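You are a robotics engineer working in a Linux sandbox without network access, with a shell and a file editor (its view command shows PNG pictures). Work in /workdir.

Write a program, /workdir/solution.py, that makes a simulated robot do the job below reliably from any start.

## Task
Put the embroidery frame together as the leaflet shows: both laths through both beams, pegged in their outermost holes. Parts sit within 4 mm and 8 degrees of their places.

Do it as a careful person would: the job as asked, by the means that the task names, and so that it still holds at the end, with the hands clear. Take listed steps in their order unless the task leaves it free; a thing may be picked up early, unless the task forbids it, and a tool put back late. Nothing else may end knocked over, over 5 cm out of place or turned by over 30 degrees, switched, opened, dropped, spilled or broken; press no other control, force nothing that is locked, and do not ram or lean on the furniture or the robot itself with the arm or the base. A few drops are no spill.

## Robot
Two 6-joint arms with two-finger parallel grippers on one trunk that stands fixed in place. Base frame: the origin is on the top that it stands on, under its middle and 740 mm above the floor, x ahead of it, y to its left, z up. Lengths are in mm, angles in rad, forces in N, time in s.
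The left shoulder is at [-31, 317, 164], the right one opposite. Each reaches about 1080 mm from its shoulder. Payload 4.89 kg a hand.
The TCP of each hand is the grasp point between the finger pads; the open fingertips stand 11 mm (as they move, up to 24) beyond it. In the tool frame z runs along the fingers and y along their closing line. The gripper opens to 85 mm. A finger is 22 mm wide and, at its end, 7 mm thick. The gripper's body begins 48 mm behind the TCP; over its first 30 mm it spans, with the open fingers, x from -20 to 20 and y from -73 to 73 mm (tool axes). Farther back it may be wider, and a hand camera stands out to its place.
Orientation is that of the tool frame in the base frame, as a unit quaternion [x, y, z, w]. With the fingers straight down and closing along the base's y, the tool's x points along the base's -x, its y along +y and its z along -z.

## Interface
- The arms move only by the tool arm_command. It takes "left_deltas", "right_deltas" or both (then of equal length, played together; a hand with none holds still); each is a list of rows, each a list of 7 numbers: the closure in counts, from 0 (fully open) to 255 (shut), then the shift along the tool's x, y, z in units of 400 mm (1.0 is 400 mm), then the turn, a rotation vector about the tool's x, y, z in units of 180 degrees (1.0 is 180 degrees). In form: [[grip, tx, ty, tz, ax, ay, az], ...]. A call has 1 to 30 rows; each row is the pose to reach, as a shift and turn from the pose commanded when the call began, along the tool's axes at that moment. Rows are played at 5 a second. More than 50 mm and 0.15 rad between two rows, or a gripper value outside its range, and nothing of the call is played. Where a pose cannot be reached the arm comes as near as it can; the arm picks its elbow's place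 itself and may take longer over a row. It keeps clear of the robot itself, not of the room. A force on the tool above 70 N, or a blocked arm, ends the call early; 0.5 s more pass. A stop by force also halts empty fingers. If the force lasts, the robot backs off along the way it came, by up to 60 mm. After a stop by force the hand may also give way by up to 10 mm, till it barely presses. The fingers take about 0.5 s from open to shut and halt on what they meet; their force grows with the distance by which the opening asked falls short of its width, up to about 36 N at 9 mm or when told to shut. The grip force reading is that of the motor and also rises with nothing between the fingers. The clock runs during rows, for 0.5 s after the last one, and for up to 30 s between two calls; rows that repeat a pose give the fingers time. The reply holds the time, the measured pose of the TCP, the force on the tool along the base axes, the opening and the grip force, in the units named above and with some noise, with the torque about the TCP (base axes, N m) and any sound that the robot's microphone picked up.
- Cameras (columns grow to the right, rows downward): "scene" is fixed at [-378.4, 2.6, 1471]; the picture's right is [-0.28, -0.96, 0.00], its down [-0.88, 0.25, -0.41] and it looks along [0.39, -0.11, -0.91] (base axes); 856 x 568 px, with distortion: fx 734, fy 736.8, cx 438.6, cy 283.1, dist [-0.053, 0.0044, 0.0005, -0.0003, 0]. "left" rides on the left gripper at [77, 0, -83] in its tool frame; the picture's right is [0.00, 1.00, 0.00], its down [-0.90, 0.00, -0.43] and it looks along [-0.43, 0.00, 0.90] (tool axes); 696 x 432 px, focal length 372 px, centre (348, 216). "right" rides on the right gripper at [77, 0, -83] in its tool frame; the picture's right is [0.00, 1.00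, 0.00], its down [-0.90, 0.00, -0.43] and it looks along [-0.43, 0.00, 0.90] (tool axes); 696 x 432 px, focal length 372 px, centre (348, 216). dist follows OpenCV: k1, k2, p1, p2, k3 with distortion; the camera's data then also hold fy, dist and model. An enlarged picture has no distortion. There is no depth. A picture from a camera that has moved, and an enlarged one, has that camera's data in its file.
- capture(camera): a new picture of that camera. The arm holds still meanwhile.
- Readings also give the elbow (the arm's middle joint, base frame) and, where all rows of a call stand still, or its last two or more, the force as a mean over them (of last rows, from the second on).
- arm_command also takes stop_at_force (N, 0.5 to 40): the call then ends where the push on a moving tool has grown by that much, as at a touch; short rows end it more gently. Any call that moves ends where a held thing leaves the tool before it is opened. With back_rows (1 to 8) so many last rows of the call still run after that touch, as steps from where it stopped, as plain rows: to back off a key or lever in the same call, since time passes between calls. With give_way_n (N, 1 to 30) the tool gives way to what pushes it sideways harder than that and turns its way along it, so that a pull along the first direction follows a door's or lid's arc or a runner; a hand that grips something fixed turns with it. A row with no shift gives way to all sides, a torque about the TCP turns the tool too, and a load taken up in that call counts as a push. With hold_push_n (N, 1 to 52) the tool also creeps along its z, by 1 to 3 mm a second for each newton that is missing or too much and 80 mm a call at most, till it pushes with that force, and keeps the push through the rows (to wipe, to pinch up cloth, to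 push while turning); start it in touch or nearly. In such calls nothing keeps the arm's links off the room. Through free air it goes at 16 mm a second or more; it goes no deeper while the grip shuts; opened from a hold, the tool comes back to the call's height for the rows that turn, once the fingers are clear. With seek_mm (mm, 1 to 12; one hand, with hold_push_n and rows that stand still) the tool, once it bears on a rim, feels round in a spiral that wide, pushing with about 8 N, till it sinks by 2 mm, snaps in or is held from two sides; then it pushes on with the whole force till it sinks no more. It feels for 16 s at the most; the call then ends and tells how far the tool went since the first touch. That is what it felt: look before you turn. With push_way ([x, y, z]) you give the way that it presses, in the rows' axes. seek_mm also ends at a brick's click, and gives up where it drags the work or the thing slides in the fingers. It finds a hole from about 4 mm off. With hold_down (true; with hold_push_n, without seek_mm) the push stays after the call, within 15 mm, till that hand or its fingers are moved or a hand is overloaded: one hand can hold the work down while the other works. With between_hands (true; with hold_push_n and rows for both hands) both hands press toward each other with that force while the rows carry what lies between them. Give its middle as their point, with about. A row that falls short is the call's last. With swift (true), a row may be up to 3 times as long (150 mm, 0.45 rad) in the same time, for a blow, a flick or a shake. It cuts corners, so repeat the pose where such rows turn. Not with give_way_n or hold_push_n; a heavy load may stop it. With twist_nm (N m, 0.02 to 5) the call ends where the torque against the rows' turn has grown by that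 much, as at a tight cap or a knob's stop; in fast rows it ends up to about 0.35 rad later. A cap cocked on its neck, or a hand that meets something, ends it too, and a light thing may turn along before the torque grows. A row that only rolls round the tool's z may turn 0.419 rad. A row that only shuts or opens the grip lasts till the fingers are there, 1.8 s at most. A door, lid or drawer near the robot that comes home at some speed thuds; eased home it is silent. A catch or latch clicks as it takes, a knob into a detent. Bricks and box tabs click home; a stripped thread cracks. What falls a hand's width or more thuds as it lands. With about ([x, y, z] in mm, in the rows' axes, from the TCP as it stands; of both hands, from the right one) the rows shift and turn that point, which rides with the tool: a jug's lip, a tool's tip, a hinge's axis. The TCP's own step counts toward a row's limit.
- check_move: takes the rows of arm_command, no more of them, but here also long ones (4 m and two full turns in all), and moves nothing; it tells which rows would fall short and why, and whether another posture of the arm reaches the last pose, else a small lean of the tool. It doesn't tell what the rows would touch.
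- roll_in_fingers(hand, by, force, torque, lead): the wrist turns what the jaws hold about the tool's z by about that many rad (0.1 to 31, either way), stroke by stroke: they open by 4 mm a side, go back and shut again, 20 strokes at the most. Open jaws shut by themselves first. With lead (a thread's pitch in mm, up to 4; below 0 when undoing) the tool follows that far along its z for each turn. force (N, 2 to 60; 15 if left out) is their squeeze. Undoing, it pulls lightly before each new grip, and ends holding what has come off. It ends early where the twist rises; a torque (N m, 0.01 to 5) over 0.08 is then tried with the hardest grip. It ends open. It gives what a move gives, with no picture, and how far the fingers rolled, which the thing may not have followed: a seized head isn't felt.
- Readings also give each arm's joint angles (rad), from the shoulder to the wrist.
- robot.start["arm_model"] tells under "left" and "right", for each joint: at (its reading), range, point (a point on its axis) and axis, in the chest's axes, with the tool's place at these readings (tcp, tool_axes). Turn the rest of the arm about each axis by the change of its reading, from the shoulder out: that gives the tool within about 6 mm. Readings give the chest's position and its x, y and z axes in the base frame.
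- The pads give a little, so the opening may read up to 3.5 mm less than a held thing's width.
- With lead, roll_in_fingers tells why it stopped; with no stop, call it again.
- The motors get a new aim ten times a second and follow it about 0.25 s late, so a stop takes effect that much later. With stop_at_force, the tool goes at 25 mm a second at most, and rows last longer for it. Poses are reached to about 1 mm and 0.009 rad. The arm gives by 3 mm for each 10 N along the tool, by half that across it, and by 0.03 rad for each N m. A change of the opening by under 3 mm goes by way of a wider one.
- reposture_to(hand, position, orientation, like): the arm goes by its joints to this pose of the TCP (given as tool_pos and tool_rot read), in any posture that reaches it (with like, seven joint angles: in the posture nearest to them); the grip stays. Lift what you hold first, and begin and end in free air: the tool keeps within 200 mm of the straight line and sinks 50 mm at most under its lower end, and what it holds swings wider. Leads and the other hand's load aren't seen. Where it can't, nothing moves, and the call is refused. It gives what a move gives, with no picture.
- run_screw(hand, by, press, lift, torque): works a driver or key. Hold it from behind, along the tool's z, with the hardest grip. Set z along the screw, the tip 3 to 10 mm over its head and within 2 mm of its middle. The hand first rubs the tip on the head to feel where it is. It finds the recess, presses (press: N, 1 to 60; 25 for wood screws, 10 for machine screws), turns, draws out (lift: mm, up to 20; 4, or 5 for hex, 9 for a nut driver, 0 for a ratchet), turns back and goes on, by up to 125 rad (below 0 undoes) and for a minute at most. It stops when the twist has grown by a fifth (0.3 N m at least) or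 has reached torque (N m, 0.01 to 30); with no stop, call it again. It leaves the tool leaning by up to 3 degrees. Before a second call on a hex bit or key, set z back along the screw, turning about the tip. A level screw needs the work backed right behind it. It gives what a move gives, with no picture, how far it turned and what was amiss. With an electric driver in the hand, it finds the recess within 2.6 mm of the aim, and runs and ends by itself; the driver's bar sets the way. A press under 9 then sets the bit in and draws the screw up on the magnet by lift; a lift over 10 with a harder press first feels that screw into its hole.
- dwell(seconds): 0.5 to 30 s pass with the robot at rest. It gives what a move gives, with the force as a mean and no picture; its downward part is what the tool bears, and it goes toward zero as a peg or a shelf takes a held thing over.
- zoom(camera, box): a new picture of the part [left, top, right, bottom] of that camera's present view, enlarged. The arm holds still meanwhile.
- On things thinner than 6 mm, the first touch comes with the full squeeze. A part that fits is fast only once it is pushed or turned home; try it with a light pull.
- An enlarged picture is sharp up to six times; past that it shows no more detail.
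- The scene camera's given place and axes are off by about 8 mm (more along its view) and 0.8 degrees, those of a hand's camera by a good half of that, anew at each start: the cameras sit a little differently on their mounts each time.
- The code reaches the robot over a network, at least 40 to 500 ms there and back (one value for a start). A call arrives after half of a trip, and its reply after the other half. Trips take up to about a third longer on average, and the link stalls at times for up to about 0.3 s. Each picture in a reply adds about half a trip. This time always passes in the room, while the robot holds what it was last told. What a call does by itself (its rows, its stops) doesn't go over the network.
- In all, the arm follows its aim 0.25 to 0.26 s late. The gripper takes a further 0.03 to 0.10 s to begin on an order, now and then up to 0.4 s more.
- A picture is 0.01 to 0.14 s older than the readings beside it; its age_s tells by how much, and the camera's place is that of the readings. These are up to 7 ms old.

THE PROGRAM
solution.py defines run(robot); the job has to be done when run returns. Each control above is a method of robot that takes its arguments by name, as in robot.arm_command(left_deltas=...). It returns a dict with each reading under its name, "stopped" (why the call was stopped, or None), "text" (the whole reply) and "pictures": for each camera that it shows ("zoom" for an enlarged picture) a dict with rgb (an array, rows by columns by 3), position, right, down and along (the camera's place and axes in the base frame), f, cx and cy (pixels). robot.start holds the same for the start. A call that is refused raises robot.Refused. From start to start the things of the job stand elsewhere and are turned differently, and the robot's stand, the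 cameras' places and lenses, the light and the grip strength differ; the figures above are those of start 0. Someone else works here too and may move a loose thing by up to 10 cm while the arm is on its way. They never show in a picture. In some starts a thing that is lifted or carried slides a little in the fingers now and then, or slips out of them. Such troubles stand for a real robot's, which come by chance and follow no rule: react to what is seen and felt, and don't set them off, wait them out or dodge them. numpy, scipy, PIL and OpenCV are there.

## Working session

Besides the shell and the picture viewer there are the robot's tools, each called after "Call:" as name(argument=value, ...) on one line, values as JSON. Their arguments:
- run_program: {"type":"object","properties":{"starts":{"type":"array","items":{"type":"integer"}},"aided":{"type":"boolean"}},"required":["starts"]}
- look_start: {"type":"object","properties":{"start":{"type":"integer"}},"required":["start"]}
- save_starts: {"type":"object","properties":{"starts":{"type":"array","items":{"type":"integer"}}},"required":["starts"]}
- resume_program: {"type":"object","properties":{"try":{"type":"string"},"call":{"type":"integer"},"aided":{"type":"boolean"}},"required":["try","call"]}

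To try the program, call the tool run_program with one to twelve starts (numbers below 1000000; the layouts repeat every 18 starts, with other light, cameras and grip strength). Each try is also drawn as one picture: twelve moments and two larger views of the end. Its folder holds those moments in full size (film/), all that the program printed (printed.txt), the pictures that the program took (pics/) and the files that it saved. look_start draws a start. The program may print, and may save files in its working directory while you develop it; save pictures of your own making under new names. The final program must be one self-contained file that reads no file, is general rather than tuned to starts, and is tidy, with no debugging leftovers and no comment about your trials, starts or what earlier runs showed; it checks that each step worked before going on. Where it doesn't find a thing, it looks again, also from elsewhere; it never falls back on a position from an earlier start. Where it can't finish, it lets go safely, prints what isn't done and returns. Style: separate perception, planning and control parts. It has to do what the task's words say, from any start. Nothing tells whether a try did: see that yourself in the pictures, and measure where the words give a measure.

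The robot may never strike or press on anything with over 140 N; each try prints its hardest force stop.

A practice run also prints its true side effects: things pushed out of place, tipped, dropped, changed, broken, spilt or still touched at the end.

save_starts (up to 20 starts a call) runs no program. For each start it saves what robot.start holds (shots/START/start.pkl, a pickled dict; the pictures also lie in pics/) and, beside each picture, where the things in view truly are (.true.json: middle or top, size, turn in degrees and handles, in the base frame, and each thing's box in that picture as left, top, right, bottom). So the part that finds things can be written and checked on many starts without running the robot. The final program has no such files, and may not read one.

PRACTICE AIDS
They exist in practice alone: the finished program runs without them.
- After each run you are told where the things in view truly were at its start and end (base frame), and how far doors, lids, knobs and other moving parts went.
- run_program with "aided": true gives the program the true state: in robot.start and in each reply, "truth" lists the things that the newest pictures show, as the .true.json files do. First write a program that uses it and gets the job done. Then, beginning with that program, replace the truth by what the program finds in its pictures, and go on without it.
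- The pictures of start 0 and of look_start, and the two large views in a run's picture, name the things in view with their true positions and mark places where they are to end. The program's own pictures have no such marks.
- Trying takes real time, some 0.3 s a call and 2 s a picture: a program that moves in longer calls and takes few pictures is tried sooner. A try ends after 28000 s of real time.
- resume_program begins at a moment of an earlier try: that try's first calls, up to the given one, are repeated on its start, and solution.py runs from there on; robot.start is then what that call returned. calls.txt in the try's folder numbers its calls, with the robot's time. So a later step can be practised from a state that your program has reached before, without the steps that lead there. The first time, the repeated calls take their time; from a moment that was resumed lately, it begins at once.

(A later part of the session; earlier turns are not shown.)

```bash
cd /workdir && ls . src dev && cat mk.sh && cat src/a_head.py && cat src/b_perception.py
```

```text
.:
dev
mk.sh
pics
runs
shots
solution.py
src
start0
summ.py

dev:
c2.py
col2.py
collect.py
dbg.py
ds.py
e1.py
e1r.py
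e2.py
e3.py
e4.py
leaf.png
lib0.py
m1.png
map.png
map.py
meas.py
mont.py
r.py
r3.py
short.py
sol_old.py
src_v1
t_cal.py
t_perc.py
watch.py
x.py

src:
a_head.py
b_perception.py
c_planning.py
d_control.py
e_job.py
#!/bin/sh
# development build; ./mk.sh RUN CALL FILE builds a resume script
cd /workdir; cat src/a_head.py src/b_perception.py src/c_planning.py src/d_control.py src/e_job.py dev/dbg.py > solution.py
if [ -n "$1" ]; then echo "STATE=$(grep "^($2," runs/$1/marks.txt | tail -1)" >> solution.py; cat $3 >> solution.py; fi
python -c "import solution"
"""Puts the embroidery frame together: two beams, two laths, four pegs."""
from dataclasses import dataclass

import cv2
import numpy as np
from scipy import ndimage
from scipy.optimize import least_squares
from scipy.spatial.transform import Rotation

# Sizes of the parts, in mm.
BEAM_LENGTH, BEAM_WIDTH, BEAM_HEIGHT = 260.0, 32.0, 26.0
LABEL_LENGTH, LABEL_WIDTH, LABEL_THICKNESS = 150.0, 22.0, 0.5
SLOT_OFFSET, SLOT_Z = 95.0, 13.0
LATH_LENGTH, LATH_WIDTH, LATH_THICKNESS = 250.0, 20.0, 8.0
LATH_HOLES = np.array([-90.0, -60.0, -30.0, 30.0, 60.0, 90.0])
OUTER_HOLE, HOLE_RADIUS = 90.0, 3.3
PEG_RADIUS, PEG_HEAD, PEG_SHAFT = 7.5, 19.0, 24.0
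TIP_TO_HEAD = PEG_SHAFT + PEG_HEAD / 2
LATH_TOP_ON_BOARD, BLOCK_TOP = 28.0, 34.0
LATH_TOP_IN_SLOT = 16.6
PEG_PLACES, LATH_PLACES = np.array([-75.0, -25.0, 25.0, 75.0]), (58.0, 110.0)
UP = np.array([0.0, 0.0, 1.0])


def unit(angle):
    return np.array([np.cos(angle), np.sin(angle)])


def wrap(angle, period=2 * np.pi):
    return (angle + period / 2) % period - period / 2


def at_height(xy, z):
    xy = np.asarray(xy, float)
    return np.concatenate([xy, np.full(xy.shape[:-1] + (1,), float(z))], -1)


@dataclass
class Bar:
    """Where a long, level thing lies: its middle, the way of its length and the height of its top."""
    centre: np.ndarray
    angle: float
    top: float = BEAM_HEIGHT

    @property
    def along(self):
        return unit(self.angle)

    @property
    def across(self):
        return unit(self.angle + np.pi / 2)

    def point(self, along, across=0.0):
        return self.centre + np.multiply.outer(along, self.along) + np.multiply.outer(across, self.across)

    def local(self, xy):
        return (np.asarray(xy)[..., :2] - self.centre) @ np.array([self.along, self.across]).T

    def facing(self, angle):
        """The same bar, with the end nearer to that way taken as its front."""
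        return Bar(self.centre, angle + wrap(self.angle - angle, np.pi), self.top)

    def shifted(self, along=0.0, across=0.0):
        return Bar(self.point(along, across), self.angle, self.top)


@dataclass
class Rod:
    """A lath or a peg anywhere in space: its tip, and the way that the tip points."""
    tip: np.ndarray
    way: np.ndarray

    @classmethod
    def of(cls, lath):
        """A level lath, with its rear end taken as the tip."""
        return cls(at_height(lath.point(-LATH_LENGTH / 2), lath.top - LATH_THICKNESS / 2), at_height(-lath.along, 0))

    @property
    def heading(self):
        return np.arctan2(self.way[1], self.way[0])

    @property
    def rise(self):
        return np.arcsin(self.way[2])

    def behind(self, distance):
        return self.tip - np.multiply.outer(distance, self.way)

    def facing(self, angle):
        """The same lath, with the end nearer to that way taken as its tip."""
        return self if self.way[:2] @ unit(angle) > 0 else Rod(self.behind(LATH_LENGTH), -self.way)

    def changed(self, values):
        """The rod moved by three values in mm and turned about its tip by two in hundredths of a radian."""
        rise = self.rise + values[4] / 100
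        return Rod(self.tip + values[:3], at_height(np.cos(rise) * unit(self.heading + values[3] / 100), np.sin(rise)))


# ---------------------------------------------------------------- perception

class Camera:
    """What has been learnt about a hand camera: the error of its mount and its colour cast."""

    def __init__(self, picture, tool_position):
        axes = np.array([picture[k] for k in ("right", "down", "along")])
        self.from_tool = axes @ (np.array(picture["position"]) - tool_position)
        self.mount = np.zeros(6)
        self.cast = None


class View:
    """One picture, with maps of its brightness and colour and the geometry to measure in it."""

    def __init__(self, picture, camera, tool_position):
        self.camera = camera
        self.f, self.centre = picture["f"], np.array([picture["cx"], picture["cy"]], float)
        self.given_axes = Rotation.from_matrix(np.array([picture[k] for k in ("right", "down", "along")]).T)
        self.given_position = np.array(tool_position, float) + self.given_axes.apply(camera.from_tool)
        rgb = self.undistorted(picture).astype(np.float32)
        log = np.log(rgb + 8)
        red, yellow = log[..., 0] - log[..., 1], log[..., 1] - log[..., 2]
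        if camera.cast is None:
            camera.cast = np.median(red), np.median(yellow)
        self.grey = rgb.mean(2)
        self.light = np.log(self.grey + 8)
        self.red, self.yellow = red - camera.cast[0], yellow - camera.cast[1]

    def undistorted(self, picture):
        rgb = np.asarray(picture["rgb"])
        if not np.any(picture.get("dist", 0)):
            return rgb
        pinhole = np.array([[self.f, 0, self.centre[0]], [0, self.f, self.centre[1]], [0, 0, 1]])
        lens = pinhole.copy()
        lens[1, 1] = picture.get("fy", self.f)
        return cv2.undistort(rgb, lens, np.array(picture["dist"], float), None, pinhole)

    def pose(self, mount=None):
        mount = self.camera.mount if mount is None else mount
        axes = self.given_axes * Rotation.from_rotvec(mount[3:])
        return self.given_position + self.given_axes.apply(mount[:3]), axes.as_matrix()

    def project(self, points, mount=None):
        position, axes = self.pose(mount)
        seen = (points - position) @ axes
        return self.f * seen[..., :2] / np.maximum(seen[..., 2:], 1.0) + self.centre

    def on_plane(self, pixels, z):
        position, axes = self.pose()
        rays = at_height((pixels - self.centre) / self.f, 1.0) @ axes.T
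        return (position + rays * (z - position[2]) / rays[..., 2:])[..., :2]

    def pixels_per_mm(self, point):
        position, axes = self.pose()
        return self.f / max((point - position) @ axes[:, 2], 1.0)

    @staticmethod
    def at_pixels(channel, pixels):
        """Values between the pixels; nan outside the picture."""
        return ndimage.map_coordinates(channel, [pixels[..., 1], pixels[..., 0]], order=1, cval=np.nan)

    def sample(self, channel, xy, z):
        return self.at_pixels(channel, self.project(at_height(xy, z)))


def grid(area):
    """Points 1 mm apart over (x from, x to, y from, y to)."""
    xs, ys = np.arange(area[0], area[1]), np.arange(area[2], area[3])
    return np.stack(np.meshgrid(xs, ys, indexing="ij"), -1).astype(float)


def around(xy, reach):
    return xy[0] - reach, xy[0] + reach, xy[1] - reach, xy[1] + reach


def circle(count):
    return unit(np.arange(count) * 2 * np.pi / count).T


def mean_seen(values, least=0.3):
    """Mean of the values that lie in the picture; nan if these are too few."""
    seen = np.isfinite(values)
    return values[seen].mean() if seen.mean() >= least else np.nan


def edge_offsets(channel, pixels, normals, reach):
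    """How far along each normal the channel falls most steeply, and by how much it falls there."""
    step = max(0.25, reach / 24)
    offsets = np.arange(-reach - 4 * step, reach + 4.1 * step, step)
    profiles = View.at_pixels(channel, pixels[:, None] + offsets[:, None] * normals[:, None])
    inside = np.isfinite(profiles).all(1)
    fall = -ndimage.gaussian_filter1d(np.nan_to_num(profiles), 0.7 / step, order=1, axis=1, mode="nearest") / step
    peak = np.argmax(fall[:, 2:-2], 1) + 2
    before, top, after = (fall[np.arange(len(peak)), peak + k] for k in (-1, 0, 1))
    real = inside & (top > before) & (top >= after) & (top > 0)
    fine = 0.5 * (before - after) / np.minimum(before - 2 * top + after, -1e-9)
    return offsets[peak] + np.clip(fine, -1, 1) * step, np.where(real, top, 0.0)


def fit_outline(channel, outline, guess, reaches):
    """Lays an outline on the edges where the channel falls outward.

    outline(values) gives pixels and their outward normals. Returns the values, how much wider than
    the outline the edges lie (pixels) and which of the points found an edge that agrees.
    """
    values, swell, agree = np.array(guess, float), 0.0, None
    for reach in reaches:
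        pixels, normals = outline(values)
        offsets, strength = edge_offsets(channel, pixels, normals, reach)
        usable = strength > 0.15 * np.percentile(strength, 80)
        if usable.sum() < len(values) + 4:
            return values, swell, np.zeros(len(pixels), bool)
        slopes = [((outline(values + d)[0] - pixels) * normals).sum(1) / 1e-3 for d in np.eye(len(values)) * 1e-3]
        system = np.column_stack(slopes + [np.ones(len(pixels))])
        weights = usable.astype(float)
        for scale in np.geomspace(reach, max(0.35, reach / 8), 6):
            weighted = system * weights[:, None]
            change = np.linalg.solve(weighted.T @ system + 1e-2 * np.eye(system.shape[1]), weighted.T @ offsets)
            misses = offsets - system @ change
            weights = usable / (1 + (misses / scale) ** 2) ** 2
        values, swell = values + change[:-1], change[-1]
        agree = usable & (np.abs(misses) < max(0.8, reach / 4))
    return values, swell, agree


def flat_outline(view, points, normals, z):
    """Pixels and normals in the picture of an outline that lies level at that height."""
    pixels = view.project(at_height(points, z))
    tangents = view.project(at_height(points + 0.1 * normals[:, ::-1] * [-1, 1], z)) - pixels
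    outward = view.project(at_height(points + 0.1 * normals, z)) - pixels
    turned = tangents[:, ::-1] * [1, -1]
    turned *= np.sign((turned * outward).sum(1))[:, None]
    return pixels, turned / np.maximum(np.linalg.norm(turned, axis=1), 1e-9)[:, None]


def measure_hole(view, xy, z):
    """The middle of the hole near xy, or None if no whole hole shows there."""
    ring, scale = circle(28), view.pixels_per_mm(at_height(xy, z))
    centre, swell, agree = fit_outline(
        -view.grey, lambda c: flat_outline(view, c + HOLE_RADIUS * ring, ring, z), xy,
        [max(2.0, 2.2 * scale), max(1.5, 1.2 * scale)])
    depth = np.median(view.sample(view.light, centre + 5.5 * ring, z)) - np.median(
        view.sample(view.light, centre + 1.5 * ring, z))
    good = agree.mean() > 0.7 and abs(swell / scale) < 0.9 and depth > 0.2 and np.linalg.norm(centre - xy) < 3.5
    return centre if good else None


def find_holes(view, z, area):
    """Middles of all round dark spots of a hole's size on that level."""
    points = grid(area)
    light = ndimage.gaussian_filter(np.nan_to_num(view.sample(view.light, points, z)), 1.0)
    rim = np.min([np.roll(light, np.round(6 * d).astype(int), (0, 1)) for d in circle(8)], 0)
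    depth = np.where(light > 1, rim - light, 0)
    spots = points[(depth > 0.25) & (depth == ndimage.maximum_filter(depth, 9))]
    holes = [measure_hole(view, spot, z) for spot in spots]
    return np.array([hole for hole in holes if hole is not None]).reshape(-1, 2)


def label_edges():
    """Points on the edge of a beam's label and their normals, in the beam's own axes."""
    length, width = np.arange(-72, 73, 3.0), np.arange(-8.5, 9, 1.0)
    points, normals = [], []
    for side in (-1, 1):
        points += [(s, side * LABEL_WIDTH / 2) for s in length] + [(side * LABEL_LENGTH / 2, t) for t in width]
        normals += [(0, side)] * len(length) + [(side, 0)] * len(width)
    return np.array(points), np.array(normals, float)


def measure_beam(view, guess):
    """The beam near the guess, by its label; None unless both sides and an end of the label show."""
    points, normals = label_edges()

    def outline(values):
        bar = Bar(values[:2], values[2] / 100)
        return flat_outline(view, bar.point(*points.T), normals @ np.array([bar.along, bar.across]),
                            guess.top + LABEL_THICKNESS)

    scale = view.pixels_per_mm(at_height(guess.centre, guess.top))
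    values, swell, agree = fit_outline(view.grey, outline, [*guess.centre, 100 * guess.angle],
                                       [6 * scale, 3 * scale, max(2.0, scale)])
    beam = Bar(values[:2], values[2] / 100, guess.top)
    sides = min(agree[normals[:, 1] == side].mean() for side in (-1, 1))
    ends = [side for side in (-1, 1) if agree[normals[:, 0] == side].mean() > 0.6]
    if sides < 0.35 or not ends or abs(swell / scale) > 1.2:
        return None
    label = mean_seen(view.sample(view.red, beam.point(np.arange(-70.0, 71, 5)), beam.top))
    wood = [mean_seen(view.sample(view.red, beam.point(end * np.arange(78.0, 86)), beam.top)) for end in ends]
    return beam if max(wood) - label > 0.08 else None


def find_beams(view, area):
    """All beams that lie label up in the area."""
    points = grid(area)
    light = np.nan_to_num(view.sample(view.light, points, BEAM_HEIGHT)).astype(np.float32)
    narrow = cv2.morphologyEx(light, cv2.MORPH_TOPHAT, cv2.getStructuringElement(cv2.MORPH_ELLIPSE, (29, 29)))
    pale = np.nan_to_num(view.sample(view.red, points, BEAM_HEIGHT), nan=1.0) < 0.12
    regions, _ = ndimage.label(ndimage.binary_opening((narrow > 0.2) & pale, np.ones((9, 9))))
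    beams = []
    for number, box in enumerate(ndimage.find_objects(regions), 1):
        blob = points[box][regions[box] == number]
        if not 1000 < len(blob) < 4500:
            continue
        way = np.linalg.eigh(np.cov(blob.T))[1][:, 1]
        bar = Bar(blob.mean(0), np.arctan2(way[1], way[0]))
        extent = bar.local(blob)[:, 0]
        for middle in (extent.min() + LABEL_LENGTH / 2, extent.max() - LABEL_LENGTH / 2):
            beam = measure_beam(view, bar.shifted(middle))
            if beam and all(np.linalg.norm(beam.centre - other.centre) > 20 for other in beams):
                beams.append(beam)
                break
    return beams


def lath_through(holes, stations, top):
    """The level lath that has these holes at these distances from its middle."""
    way = np.polyfit(stations, holes, 1)[0]
    angle = np.arctan2(way[1], way[0])
    return Bar(holes.mean(0) - stations.mean() * unit(angle), angle, top)


def measure_lath(view, guess, stations=LATH_HOLES):
    """The lath near the guess, by its holes; None unless three of them show."""
    found = [(s, measure_hole(view, guess.point(s), guess.top)) for s in stations]
    found = [(s, hole) for s, hole in found if hole is not None]
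    if len(found) < 3:
        return None
    return lath_through(np.array([hole for _, hole in found]), np.array([s for s, _ in found]), guess.top)


def find_laths(view, top, area, least=5, leeway=0.05):
    """All laths with their top at about that height; the leeway is how far their holes' spacing may seem off."""
    holes = find_holes(view, top, area)
    apart = np.linalg.norm(holes[:, None] - holes, axis=2)
    laths = []
    for first, second in np.argwhere(np.abs(apart / 60 - 1) < leeway):
        for station in (30.0, -30.0):
            expected = holes[first] + np.outer(LATH_HOLES - station, holes[second] - holes[first]) / 60
            misses = np.linalg.norm(expected[:, None] - holes, axis=2)
            hit = misses.min(1) < 2 + 0.03 * np.abs(LATH_HOLES - station)
            if hit.sum() >= least:
                laths.append((hit.sum(), lath_through(holes[misses.argmin(1)[hit]], LATH_HOLES[hit], top)))
    kept = []
    for _, lath in sorted(laths, key=lambda entry: -entry[0]):
        if not any(abs(other.local(lath.centre)[1]) < 8 and abs(wrap(other.angle - lath.angle, np.pi)) < 0.1
                   for other in kept):
            kept.append(lath)
    return kept


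def locate_lath(view, guess, firmness=1.0):
    """The lath near the guess, in space, or None. The firmness is how far the guess's direction is trusted."""
    def holes_of(values):
        return guess.changed(values).behind(LATH_HOLES + LATH_LENGTH / 2) + UP * LATH_THICKNESS / 2

    expected = holes_of(np.zeros(5))
    level = expected[:, 2].mean()
    found = find_holes(view, level, around(expected.mean(0), LATH_LENGTH / 2))
    offsets = found[:, None] - view.on_plane(view.project(expected), level)
    apart = np.linalg.norm(offsets, axis=2) + 2 * np.abs(offsets @ unit(guess.heading + np.pi / 2))
    near = apart.min(1) < 14
    if near.sum() < 2:
        return None
    pixels, which = view.project(at_height(found[near], level)), apart.argmin(1)[near]
    doubt = np.array([0.01, 0.01, 0.02, 0.1 * firmness, 0.25 * firmness])
    fit = least_squares(lambda v: np.append(view.project(holes_of(v)[which]) - pixels, doubt * v), np.zeros(5))
    return guess.changed(fit.x) if np.abs(fit.fun[:-5]).max() < 1.8 else None


def locate_laths(view, area):
    """All laths that show their holes, however high and at whatever slope they lie."""
    laths = [locate_lath(view, Rod.of(lath), 0.1) for lath in find_laths(view, 18.0, area, 4, 0.12)]
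    return [lath for lath in laths if lath is not None]


def head_outline(view, xy, floor):
    """The silhouette of the head of an upright peg that rests on that level."""
    rims = [(PEG_RADIUS, 0.0), (PEG_RADIUS, PEG_HEAD - 3), (4.0, PEG_HEAD)]
    pixels = view.project(np.concatenate([at_height(xy + r * circle(60), floor + z) for r, z in rims]))
    normals = circle(48)
    return pixels[np.argmax(normals @ pixels.T, 1)], normals


def measure_peg(view, xy, floor):
    """Where the peg near xy stands in a hole on that level, or None."""
    scale = view.pixels_per_mm(at_height(xy, floor + PEG_HEAD))
    centre, swell, agree = fit_outline(view.yellow, lambda c: head_outline(view, c, floor), xy,
                                       [2.8 * scale, 2 * scale, max(2.0, scale)])
    return centre if agree.mean() > 0.6 and abs(swell / scale) < 1.3 else None


def brass_spots(view, z, area, known=()):
    """Brass-coloured spots as thick as a peg's head, but for the known heads: (place on that level, its pixels)."""
    brass = ndimage.binary_fill_holes(ndimage.binary_closing(view.yellow > 0.5, iterations=2))
    regions, _ = ndimage.label(brass)
    depth = ndimage.distance_transform_edt(brass)
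    spots = []
    for number in np.flatnonzero(np.bincount(regions.ravel())[1:] > 100) + 1:
        inside = regions == number
        deepest = depth[inside].max()
        place = view.on_plane(np.argwhere(inside & (depth > 0.7 * deepest)).mean(0)[::-1], z)
        scale = view.pixels_per_mm(at_height(place, z))
        sized = 5 < deepest / scale < 10.5 and inside.sum() / scale ** 2 < 800
        new = all(np.linalg.norm(view.on_plane(view.project(head), z) - place) > 12 for head in known)
        if sized and new and area[0] < place[0] < area[1] and area[2] < place[1] < area[3]:
            spots.append((place, inside))
    return spots


def find_pegs(view, floor, area):
    """All pegs that stand in holes on that level."""
    pegs = [measure_peg(view, place, floor) for place, _ in brass_spots(view, floor + PEG_HEAD / 2, area)]
    return [peg for peg in pegs if peg is not None]


def locate_peg(views, near, known):
    """The peg near that place that is none of the known ones, however it lies, by its shape in the views; or None."""
    stations = np.concatenate([np.arange(4.0, 27, 2), TIP_TO_HEAD + np.array([-2.5, 0, 2.0])])
    radii = np.where(stations < 28, 2.8, PEG_RADIUS + 0.2)
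    seen, rays = [], []
    for view in views:
        spots = brass_spots(view, PEG_RADIUS, around(near, 45), known)
        if spots:
            place, inside = min(spots, key=lambda spot: np.linalg.norm(spot[0] - near))
            pixels = np.argwhere(ndimage.binary_dilation(inside, iterations=10)[::2, ::2]) * 2
            seen.append((view, pixels[:, ::-1], inside[tuple(pixels.T)]))
            middle = view.project(at_height(place, PEG_RADIUS))
            rays.append([at_height(view.on_plane(middle, z), z) for z in range(6, 56, 2)])
    if len(seen) < 2:
        return None
    head = np.mean(rays, 0)[np.argmin(np.var(rays, 0).sum(1))]

    def peg_of(values):
        way = values[3:] / np.linalg.norm(values[3:])
        return Rod(values[:3] + TIP_TO_HEAD * way, way)

    def misses(values, blur):
        parts = []
        for view, pixels, inside in seen:
            apart = np.linalg.norm(pixels[:, None] - view.project(peg_of(values).behind(stations)), axis=2)
            outside = (apart / view.pixels_per_mm(head) - radii).min(1)
            parts.append(0.5 - 0.5 * np.tanh(outside / blur) - inside)
        return np.concatenate(parts + [[np.linalg.norm(values[3:]) / TIP_TO_HEAD - 1]])

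    ways = [UP, -UP, *at_height(circle(6), 0.2)]
    fits = [least_squares(misses, [*head, *TIP_TO_HEAD * way], args=(3.0,), max_nfev=15) for way in ways]
    fit = least_squares(misses, min(fits, key=lambda fit: fit.cost).x, args=(0.8,), max_nfev=20)
    wrong = (np.abs(fit.fun) > 0.5).sum() / sum(inside.sum() for _, _, inside in seen)
    log('peg fit', round(wrong, 2), len(seen))
    return peg_of(fit.x) if wrong < 0.5 else None


def hole_sightings(view, area):
    """(place, height, pixel) of every hole that shows in a beam or in a lath on the board."""
    bars = [(beam, (-SLOT_OFFSET, SLOT_OFFSET)) for beam in find_beams(view, area)]
    bars += [(lath, LATH_HOLES) for lath in find_laths(view, LATH_TOP_ON_BOARD, area)]
    holes = [(measure_hole(view, bar.point(s), bar.top), bar.top) for bar, stations in bars for s in stations]
    return [(hole, z, view.project(at_height(hole, z))) for hole, z in holes if hole is not None]


def calibrate(views, area):
    """Corrects the camera's mount so that the views agree on the holes; gives the misfit in pixels."""
    camera = views[0].camera
    places, sightings = [], []
    for number, view in enumerate(views):
        taken = set()
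        for hole, z, pixel in hole_sightings(view, area):
            apart = [np.inf if k in taken or p[2] != z else np.linalg.norm(p[:2] - hole) for k, p in enumerate(places)]
            if min(apart, default=np.inf) > 14:
                places.append(at_height(hole, z))
                apart.append(0.0)
            taken.add(int(np.argmin(apart)))
            sightings.append((number, int(np.argmin(apart)), *pixel))
    sightings, places = np.array(sightings).reshape(-1, 4), np.array(places).reshape(-1, 3)
    seen_in, which = sightings[:, 0].astype(int), sightings[:, 1].astype(int)
    shared = np.bincount(which, minlength=1)[which] > 1
    if shared.sum() < 12:
        return np.inf
    spread = np.array([15, 15, 15, 0.05, 0.05, 0.05])

    def misses(values):
        points = np.column_stack([values[6:].reshape(-1, 2), places[:, 2]])[which]
        pixels = np.zeros((len(which), 2))
        for number, view in enumerate(views):
            pixels[seen_in == number] = view.project(points[seen_in == number], values[:6] * spread)
        return np.concatenate([(pixels - sightings[:, 2:]).ravel(), 0.2 * values[:6]])

    values = np.concatenate([camera.mount / spread, places[:, :2].ravel()])
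    for loss, scale in (("soft_l1", 2.0), ("cauchy", 0.5)):
        values = least_squares(misses, values, loss=loss, f_scale=scale, x_scale="jac", max_nfev=40).x
    camera.mount = values[:6] * spread
    return np.median(np.linalg.norm(misses(values)[:-6].reshape(-1, 2), axis=1)[shared])
```

```bash
cd /workdir && cat src/c_planning.py && cat src/d_control.py
```

```text
# ------------------------------------------------------------------ planning

# A pose of the tool is x, y, z, yaw, lean, roll. With no turn the fingers point down and close
# along y, and the camera is on the -x side; a lean tips the wrist away from the camera's side.
YAW, LEAN = 3, 4
FINGERS_DOWN = Rotation.from_euler("y", np.pi)
FINGER_GAPS = (0.0, 8.6, 18.5, 28.6, 38.5, 52.4, 65.1, 85.0)
FINGER_COUNTS = (255, 230, 200, 170, 140, 100, 60, 0)
FINGER_LENGTHS = (23.8, 24.3, 24.2, 23.6, 22.6, 20.7, 17.6, 11.2)
FINGER_WIDTH = 22.0
CAMERA_PLACE, CAMERA_AXIS = np.array([77.0, 0.0, -83.0]), np.array([-0.43, 0.0, 0.90])


def pose_at(x, y, z, yaw, lean=0.0):
    """A pose from a place in mm and turns in degrees."""
    return np.array([x, y, z, np.radians(yaw), np.radians(lean), 0.0])


def turn_of(pose):
    return Rotation.from_euler("z", pose[YAW]) * FINGERS_DOWN * Rotation.from_euler("YX", pose[LEAN:])


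def pose_from(position, quaternion, near_yaw):
    yaw, lean, roll = (Rotation.from_quat(quaternion) * FINGERS_DOWN.inv()).as_euler("ZYX")
    return np.array([*position, near_yaw + wrap(yaw - near_yaw), lean, -roll])


def raised(pose, by):
    return pose + [0, 0, by, 0, 0, 0]


def moved(pose, by):
    return pose + np.pad(by, (0, 6 - len(by)))


def view_pose(xy, z, distance, yaw, lean):
    """The pose from which the hand's camera looks at that point; yaw and lean in degrees."""
    pose = pose_at(*xy, z, yaw, lean)
    return moved(pose, -turn_of(pose).apply(CAMERA_PLACE + distance * CAMERA_AXIS))


def grasp_pose(xy, tip_z, yaw, lean, gap):
    """The pose that puts the ends of the fingers, at that gap, over xy with their lowest corner at tip_z."""
    pose = np.array([*xy, tip_z + abs(np.sin(lean)) * FINGER_WIDTH / 2, yaw, lean, 0.0])
    return moved(pose, -turn_of(pose).apply([0, 0, np.interp(gap, FINGER_GAPS, FINGER_LENGTHS)]))


# The work is done on the free table between the robot's mast, the feet of its arms and the leaflet.
TABLE, BOARD_SIDE, PEG_GROUND = (-100, 340, -340, 380), (-100, 340, -380, -60), (-90, 330, -380, 420)
MAST_BERTH = 140.0
PAIRING_PLACE = Bar(np.array([100.0, 157.0]), 0.0)
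PEGGING_PLACE = Bar(np.array([137.0, 260.0]), 0.0)
OPEN_PLACE = np.array([170.0, -40.0])
RIGHT_WAY_IN = [pose_at(400, -420, 350, 45), pose_at(280, -150, 350, 90)]
RIGHT_ASIDE = pose_at(180, -120, 160, 0, 25)
LEFT_WAY_OUT = [pose_at(100, 150, 350, -90), pose_at(-60, 140, 350, -90), pose_at(-300, 250, 350, -90)]
SURVEY = [pose_at(190, -120, 260, 180, 5), pose_at(150, -100, 180, 90, 35), pose_at(120, -130, 90, 90, 15),
          pose_at(140, -170, 130, 0, 25), pose_at(150, -90, 200, 0, 25), pose_at(180, 100, 330, 0, 15),
          pose_at(150, 200, 200, 0, 25)]
BEAM_VIEWS = [pose_at(210, 200, 230, 0, 25), pose_at(150, 200, 200, 0, 25), pose_at(200, 120, 300, 0, 25),
              pose_at(150, 120, 220, -45, 30), pose_at(200, 220, 200, 45, 30), pose_at(140, 200, 260, 0, 35)]
LATH_VIEWS = [pose_at(160, -190, 150, 0, 25), pose_at(190, -150, 220, 0, 30), pose_at(150, -100, 180, 90, 35)]
PEG_VIEWS = [pose_at(120, -235, 130, 90, 32), pose_at(150, -200, 170, 90, 35), pose_at(70, -200, 150, 90, 35)]
OVERVIEWS = [view_pose(xy, 0, 310, yaw, 25) for xy, yaw in (
    ((160, -110), 0), ((160, 30), 0), ((150, 190), 0), ((200, 0), -90), ((190, 220), -90), ((190, -170), 90),
    ((90, 150), -45), ((90, -150), 45), ((100, 280), 0))]
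THREADED_DEPTH = 1.5 * BEAM_WIDTH + LATH_LENGTH / 2 - OUTER_HOLE
LATH_CARRY_TOP, PEG_CARRY_HEIGHT = 63.0, 95.0


@dataclass
class Threading:
    """How one lath goes in, while the left hand holds the two beams side by side at the place.

    hold_at is where along the beams the left hand holds, reach how far from its tip the right hand takes
    the lath, stroke how deep the first push goes. The lath comes by way of the (x, y, angle) of way_round.
    """
    side: int
    place: Bar
    hold_at: float
    hold_lean: float
    reach: float
    lean: float
    stroke: float
    way_round: list
    peg_yaw: float

    def lath_in(self, pair, depth):
        """The lath with its tip that deep in the slot."""
        centre = pair.point(self.side * SLOT_OFFSET, depth - BEAM_WIDTH - LATH_LENGTH / 2)
        return Bar(centre, pair.angle - np.pi / 2, LATH_TOP_IN_SLOT)

    def depth_of(self, pair, lath):
        """How deep that lath is in the slot, or None if it is not in it."""
        tip = lath.facing(pair.angle + np.pi / 2).tip
        along, across = pair.local(tip)
        inside = abs(along - self.side * SLOT_OFFSET) < 6 and abs(tip[2] - SLOT_Z) < 7 and across > 2 - BEAM_WIDTH
        return across + BEAM_WIDTH if inside else None

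    def carry_places(self):
        return [Bar(np.array([x, y], float), np.radians(angle), LATH_CARRY_TOP) for x, y, angle in self.way_round]


# Beside the mast the hand has room for short strokes only.
THREADINGS = [Threading(1, Bar(np.array([97.0, 167.0]), 0.0), -10, 10, 125, 30, 90, [(160, -104, -29)], -90),
              Threading(-1, Bar(np.array([121.0, 243.0]), np.radians(10)), 60, 26, 78, 28, 42,
                        [(175, -105, -45), (136, 25, -80)], -30)]


def path_through(poses, step):
    """Rows along straight legs between the poses, at most step mm and a matching turn apart."""
    rows = []
    for start, end in zip(poses, poses[1:]):
        change = end - start
        turn = np.linalg.norm(change[YAW:]) / min(0.13, 0.004 * step)
        count = max(1, int(np.ceil(max(np.linalg.norm(change[:3]) / step, turn))))
        rows += [start + change * k / count for k in range(1, count + 1)]
    return rows


def nearest_on_path(poses, pose):
    """The pose on the path that is nearest to this one, or this one if it is well off the path."""
    fine = np.concatenate([np.linspace(start, end, 60) for start, end in zip(poses, poses[1:])])
    apart = np.linalg.norm((fine - pose) * [1, 1, 1, 20, 20, 20], axis=1)
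    return fine[np.argmin(apart)] if apart.min() < 6 else pose


def route(start, goal, height):
    """Poses that lead up to that height, round the front of the mast and down to the goal."""
    first, last = (raised(pose, max(0.0, height - pose[2])) for pose in (start, goal))
    line = np.linspace(first, last, 50)
    nearest = line[np.argmin(np.linalg.norm(line[:, :2], axis=1))]
    ends = min(np.linalg.norm(first[:2]), np.linalg.norm(last[:2]))
    if np.linalg.norm(nearest[:2]) >= min(MAST_BERTH, ends - 3):
        return [first, last, goal]
    return [first, np.array([MAST_BERTH + 25, 0, *nearest[2:]]), last, goal]


def carried(pose, bar, goal):
    """The pose that takes a bar, held in this pose, to the goal."""
    return moved(pose, [*goal.point(*bar.local(pose)) - pose[:2], goal.top - bar.top, goal.angle - bar.angle])


def middle_of(first, second):
    return Bar((first.centre + second.centre) / 2, (first.angle + second.angle) / 2, first.top)


def lies_at(bar, goal, within):
    """Whether both ends of the bar are that near to the ends of the goal."""
    ends = np.array([-BEAM_LENGTH, BEAM_LENGTH]) / 2
    return np.linalg.norm(bar.point(ends) - goal.point(ends), axis=1).max() < within


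def sag_in_slot(depth):
    """By how much the tip of a loose lath points up, when it is that deep in the slots."""
    return 1.1 / np.clip(depth - 10, 30, 2 * BEAM_WIDTH)


@dataclass
class Grasp:
    """How a thing sits in the hand: its tip in the tool's frame, and the lean at which it is level or upright."""
    tip: np.ndarray
    lean: float

    @classmethod
    def of(cls, pose, tip, tilt=0.0):
        return cls(turn_of(pose).inv().apply(tip - pose[:3]), pose[LEAN] - tilt)

    def tip_at(self, pose):
        return pose[:3] + turn_of(pose).apply(self.tip)

    def lath_at(self, pose):
        return Rod(self.tip_at(pose), turn_of(pose).apply([np.cos(self.lean), 0, np.sin(self.lean)]))

    def pose_for(self, tip, yaw):
        pose = np.array([0, 0, 0, yaw, self.lean, 0.0])
        return moved(pose, tip - self.tip_at(pose))

    def pose_for_lath(self, lath):
        return self.pose_for(Rod.of(lath).tip, lath.angle)


def beam_grips(beam, other):
    """Poses that take a beam where the other leaves room for the fingers, the nearest to its middle first."""
    for station in sorted(np.arange(-115.0, 116, 15), key=lambda s: abs(s + 9)):
        fingers = np.array([beam.point(station + s, t) for s in (-13, 13) for t in (-38, -24, 24, 38)])
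        if not (np.abs(other.local(fingers)) < [BEAM_LENGTH / 2 + 1, BEAM_WIDTH / 2 + 1]).all(1).any():
            for lean in (0, 25):
                yield grasp_pose(beam.point(station), 8, beam.angle, np.radians(lean), BEAM_WIDTH)


def lath_grip(lath, reach, lean):
    """The pose that takes a lath that far from its tip, with that lean in degrees."""
    spot = lath.behind(reach)
    return grasp_pose(spot[:2], max(1.2, spot[2] - 10), wrap(lath.heading + np.pi), np.radians(lean), LATH_WIDTH)


def ways_to_rack(lath, threading, place, misses):
    """Ways that take a fallen lath and bring it to its place on the board; after a miss, others come first."""
    for reach in np.roll([125, 95, 155, 70, 180, 50], -misses):
        for rod in (lath.facing(2.4), lath.facing(2.4 - np.pi)):
            for lean in (0, 20, 30):
                grip, middle = lath_grip(rod, reach, lean), rod.behind(LATH_LENGTH / 2)
                places = [Bar(middle[:2], grip[YAW], LATH_CARRY_TOP)]
                ahead = [bar for bar in threading.carry_places()[::-1] if bar.centre[1] < middle[1]]
                for bar in ahead + [Bar(place.centre, place.angle, LATH_CARRY_TOP), place]:
                    places.append(bar.facing(places[-1].angle))
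                grasp = Grasp.of(grip, rod.tip, rod.rise)
                yield [grip, *map(grasp.pose_for_lath, places)]


def peg_grip(peg, yaw, lean, offset=0.0):
    """The pose that takes a peg by its head, or that far toward the wrist from it; the lean is in degrees."""
    head, lean = peg.behind(TIP_TO_HEAD), np.radians(lean)
    xy = head[:2] + (offset - np.sin(lean) * FINGER_WIDTH / 2) * unit(yaw)
    return grasp_pose(xy, max(1.2, head[2] - 7), wrap(yaw), lean, 2 * PEG_RADIUS)


def lies_ready(peg):
    """Whether a peg lies flat on the open place, turned so that the hand can set it upright."""
    head = peg.behind(TIP_TO_HEAD)
    return (np.linalg.norm(head[:2] - OPEN_PLACE) < 70 and head[2] < 11 and abs(peg.rise) < 0.25
            and abs(wrap(peg.heading - np.pi / 2)) < 0.45)


def fallen_peg_grips(peg, misses):
    """How wide to open for a fallen peg, and poses that take it. After a miss the fingers come down elsewhere."""
    crosswise, offset = [(True, 0), (True, 6), (True, -7), (False, 5), (False, -5)][misses % 5]
    steep = abs(peg.rise) > 1.25
    heading = (-0.5 if steep else peg.heading) + (0 if crosswise else np.pi / 2)
    ends_on = not (crosswise or steep)
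    held = Rod(peg.tip + 12 * peg.way, peg.way) if ends_on else peg
    yaws = sorted([heading, heading + np.pi], key=lambda yaw: abs(wrap(yaw + 0.3)))
    leans = (30, 0) if steep and peg.rise < 0 else (0, 30)
    grips = [peg_grip(held, yaw, lean, offset * np.cos(yaw - heading)) for lean in leans for yaw in yaws]
    return 54 if ends_on else 25, grips


def laying_pose(grip, peg):
    """The pose over the open place that lays the peg, held in that pose, level with its tip to the left."""
    lean = grip[LEAN] + peg.rise * np.cos(peg.heading - grip[YAW])
    return np.array([*OPEN_PLACE, 75, wrap(grip[YAW] + np.pi / 2 - peg.heading), np.clip(lean, -0.55, 0.8), 0])


# ------------------------------------------------------------------- control

class Trouble(Exception):
    """A step did not work."""


class Hand:
    """Moves one arm and its gripper, keeps track of what was commanded, and takes its pictures."""

    ROWS_A_CALL = 30

    def __init__(self, robot, name):
        self.robot, self.name = robot, name
        self.reading = robot.start
        self.camera = None
        self.grip = 0
        self.aim = np.zeros(6)
        self.aim = self.pose

    def read(self, key):
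        return self.reading[f"{self.name}_{key}"]

    @property
    def pose(self):
        return pose_from(self.read("tool_pos"), self.read("tool_rot"), self.aim[YAW])

    @property
    def force(self):
        return np.array(self.read("contact_force"))

    @property
    def gap(self):
        return self.read("finger_gap")

    def rows(self, poses):
        back = turn_of(self.aim).inv()
        rows = [[self.grip, *map(float, back.apply(pose[:3] - self.aim[:3]) / 400),
                 *map(float, (back * turn_of(pose)).as_rotvec() / np.pi)] for pose in poses]
        return {f"{self.name}_deltas": rows}

    def play(self, poses, slack=8.0, **options):
        """Plays the poses as rows; gives False if the arm was stopped or fell short by more than the slack."""
        for first in range(0, len(poses), self.ROWS_A_CALL):
            part = poses[first:first + self.ROWS_A_CALL]
            self.reading = self.robot.arm_command(**self.rows(part), **options)
            if self.reading["stopped"] or self.off(part[-1]) > slack:
                log('STOP', self.name, fp(self.pose), 'for', fp(part[-1]), str(self.reading['stopped'])[16:75], self.force)
                self.aim = nearest_on_path([self.aim, *part], self.pose)
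                return False
            self.aim = np.array(part[-1])
        return True

    def can_reach(self, *poses):
        return "every row is in reach" in self.robot.check_move(**self.rows(poses))["text"]

    def off(self, goal):
        """How far the tool is from that pose, in mm; a turn counts by what it does 60 mm away."""
        return np.abs((goal - self.pose) * [1, 1, 1, 60, 60, 60]).max()

    def travel(self, *goals, step=45.0):
        """Goes through free air, by way of these poses."""
        arrived = self.play(path_through([self.aim, *goals], step) + [goals[-1]], slack=20)
        if arrived and self.off(self.aim) > 6:
            log('OFF', self.name, fp(self.pose - self.aim))
            self.aim = self.pose
            arrived = self.shift(goals[-1] - self.aim)
        if not arrived:
            raise Trouble(self.reading["stopped"] or f"the {self.name} arm does not reach {np.round(goals[-1][:3])}")
        self.aim += (self.pose - self.aim) * [0.2, 0.2, 0.2, 0.05, 0.05, 0.05]

    def go(self, goal, height=100.0, step=45.0):
        """Goes there over the top of the parts."""
        self.travel(*route(self.aim, goal, height), step=step)

    def shift(self, change, step=10.0, limit=None):
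        """Moves by that much from where it is aimed; gives False if the push grew by more than the limit."""
        goal = moved(self.aim, change)
        options = {} if limit is None else {"stop_at_force": float(limit)}
        return self.play(path_through([self.aim, goal], step) + [goal], **options)

    def settle(self, goal, within=0.5, tries=3):
        """Corrects the aim until the measured pose is at the goal."""
        for _ in range(tries):
            if self.off(goal) < within or not self.shift(goal - self.pose):
                break
        return self.off(goal)

    def lower_to(self, goal, within=0.8, short=2.0):
        """Comes straight down to the pose, feeling for anything in the way; it may end that much short."""
        self.settle(raised(goal, self.pose[2] - goal[2]), 1.0, 2)
        if not self.shift([0, 0, goal[2] - self.pose[2]], limit=5):
            if self.pose[2] > goal[2] + short:
                raise Trouble(f"the {self.name} hand met something on its way down")
            goal = raised(goal, max(0.0, self.pose[2] - goal[2] + 0.7))
        if self.settle(goal, within, 2) > 3:
            raise Trouble(f"the {self.name} hand did not come down to its place")

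    def touch(self, goal, force):
        """Comes down on what should lie under the fingers at that pose; gives how much higher it is met."""
        self.settle(raised(goal, 6), 0.8, 2)
        self.shift([0, 0, -11], step=1.5, limit=force)
        return self.pose[2] - goal[2]

    def set_gap(self, gap):
        """Opens or shuts the fingers; 0 grips as hard as they can."""
        grip = int(round(np.interp(gap, FINGER_GAPS, FINGER_COUNTS)))
        if grip != self.grip:
            self.grip = grip
            self.play([self.aim] * 3)

    def take(self, width):
        """Grips hard, and checks that a thing of that width is between the fingers."""
        self.set_gap(0)
        self.check_hold(width)

    def check_hold(self, width):
        if not -3.5 < self.gap - width < 2.5:
            raise Trouble(f"the {self.name} fingers are {self.gap:.0f} mm apart, not {width:.0f} mm")

    def leave(self, gap, rise=45.0):
        """Lets go and draws the fingers up."""
        self.set_gap(gap)
        self.shift([0, 0, rise], step=20)

    def set_down(self):
        """Lowers whatever it holds until that rests, lets go and rises clear of it."""
        if self.grip == FINGER_COUNTS[0] and self.gap > 4:
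            self.shift([0, 0, min(0.0, 15 - self.pose[2])], step=4, limit=3)
            self.set_gap(self.gap + 12)
        self.shift([0, 0, max(0.0, 100 - self.pose[2])], step=20)

    def look(self):
        picture = self.robot.capture(camera=self.name)["pictures"][self.name]
        self.camera = self.camera or Camera(picture, self.pose[:3])
        return View(picture, self.camera, self.pose[:3])
```

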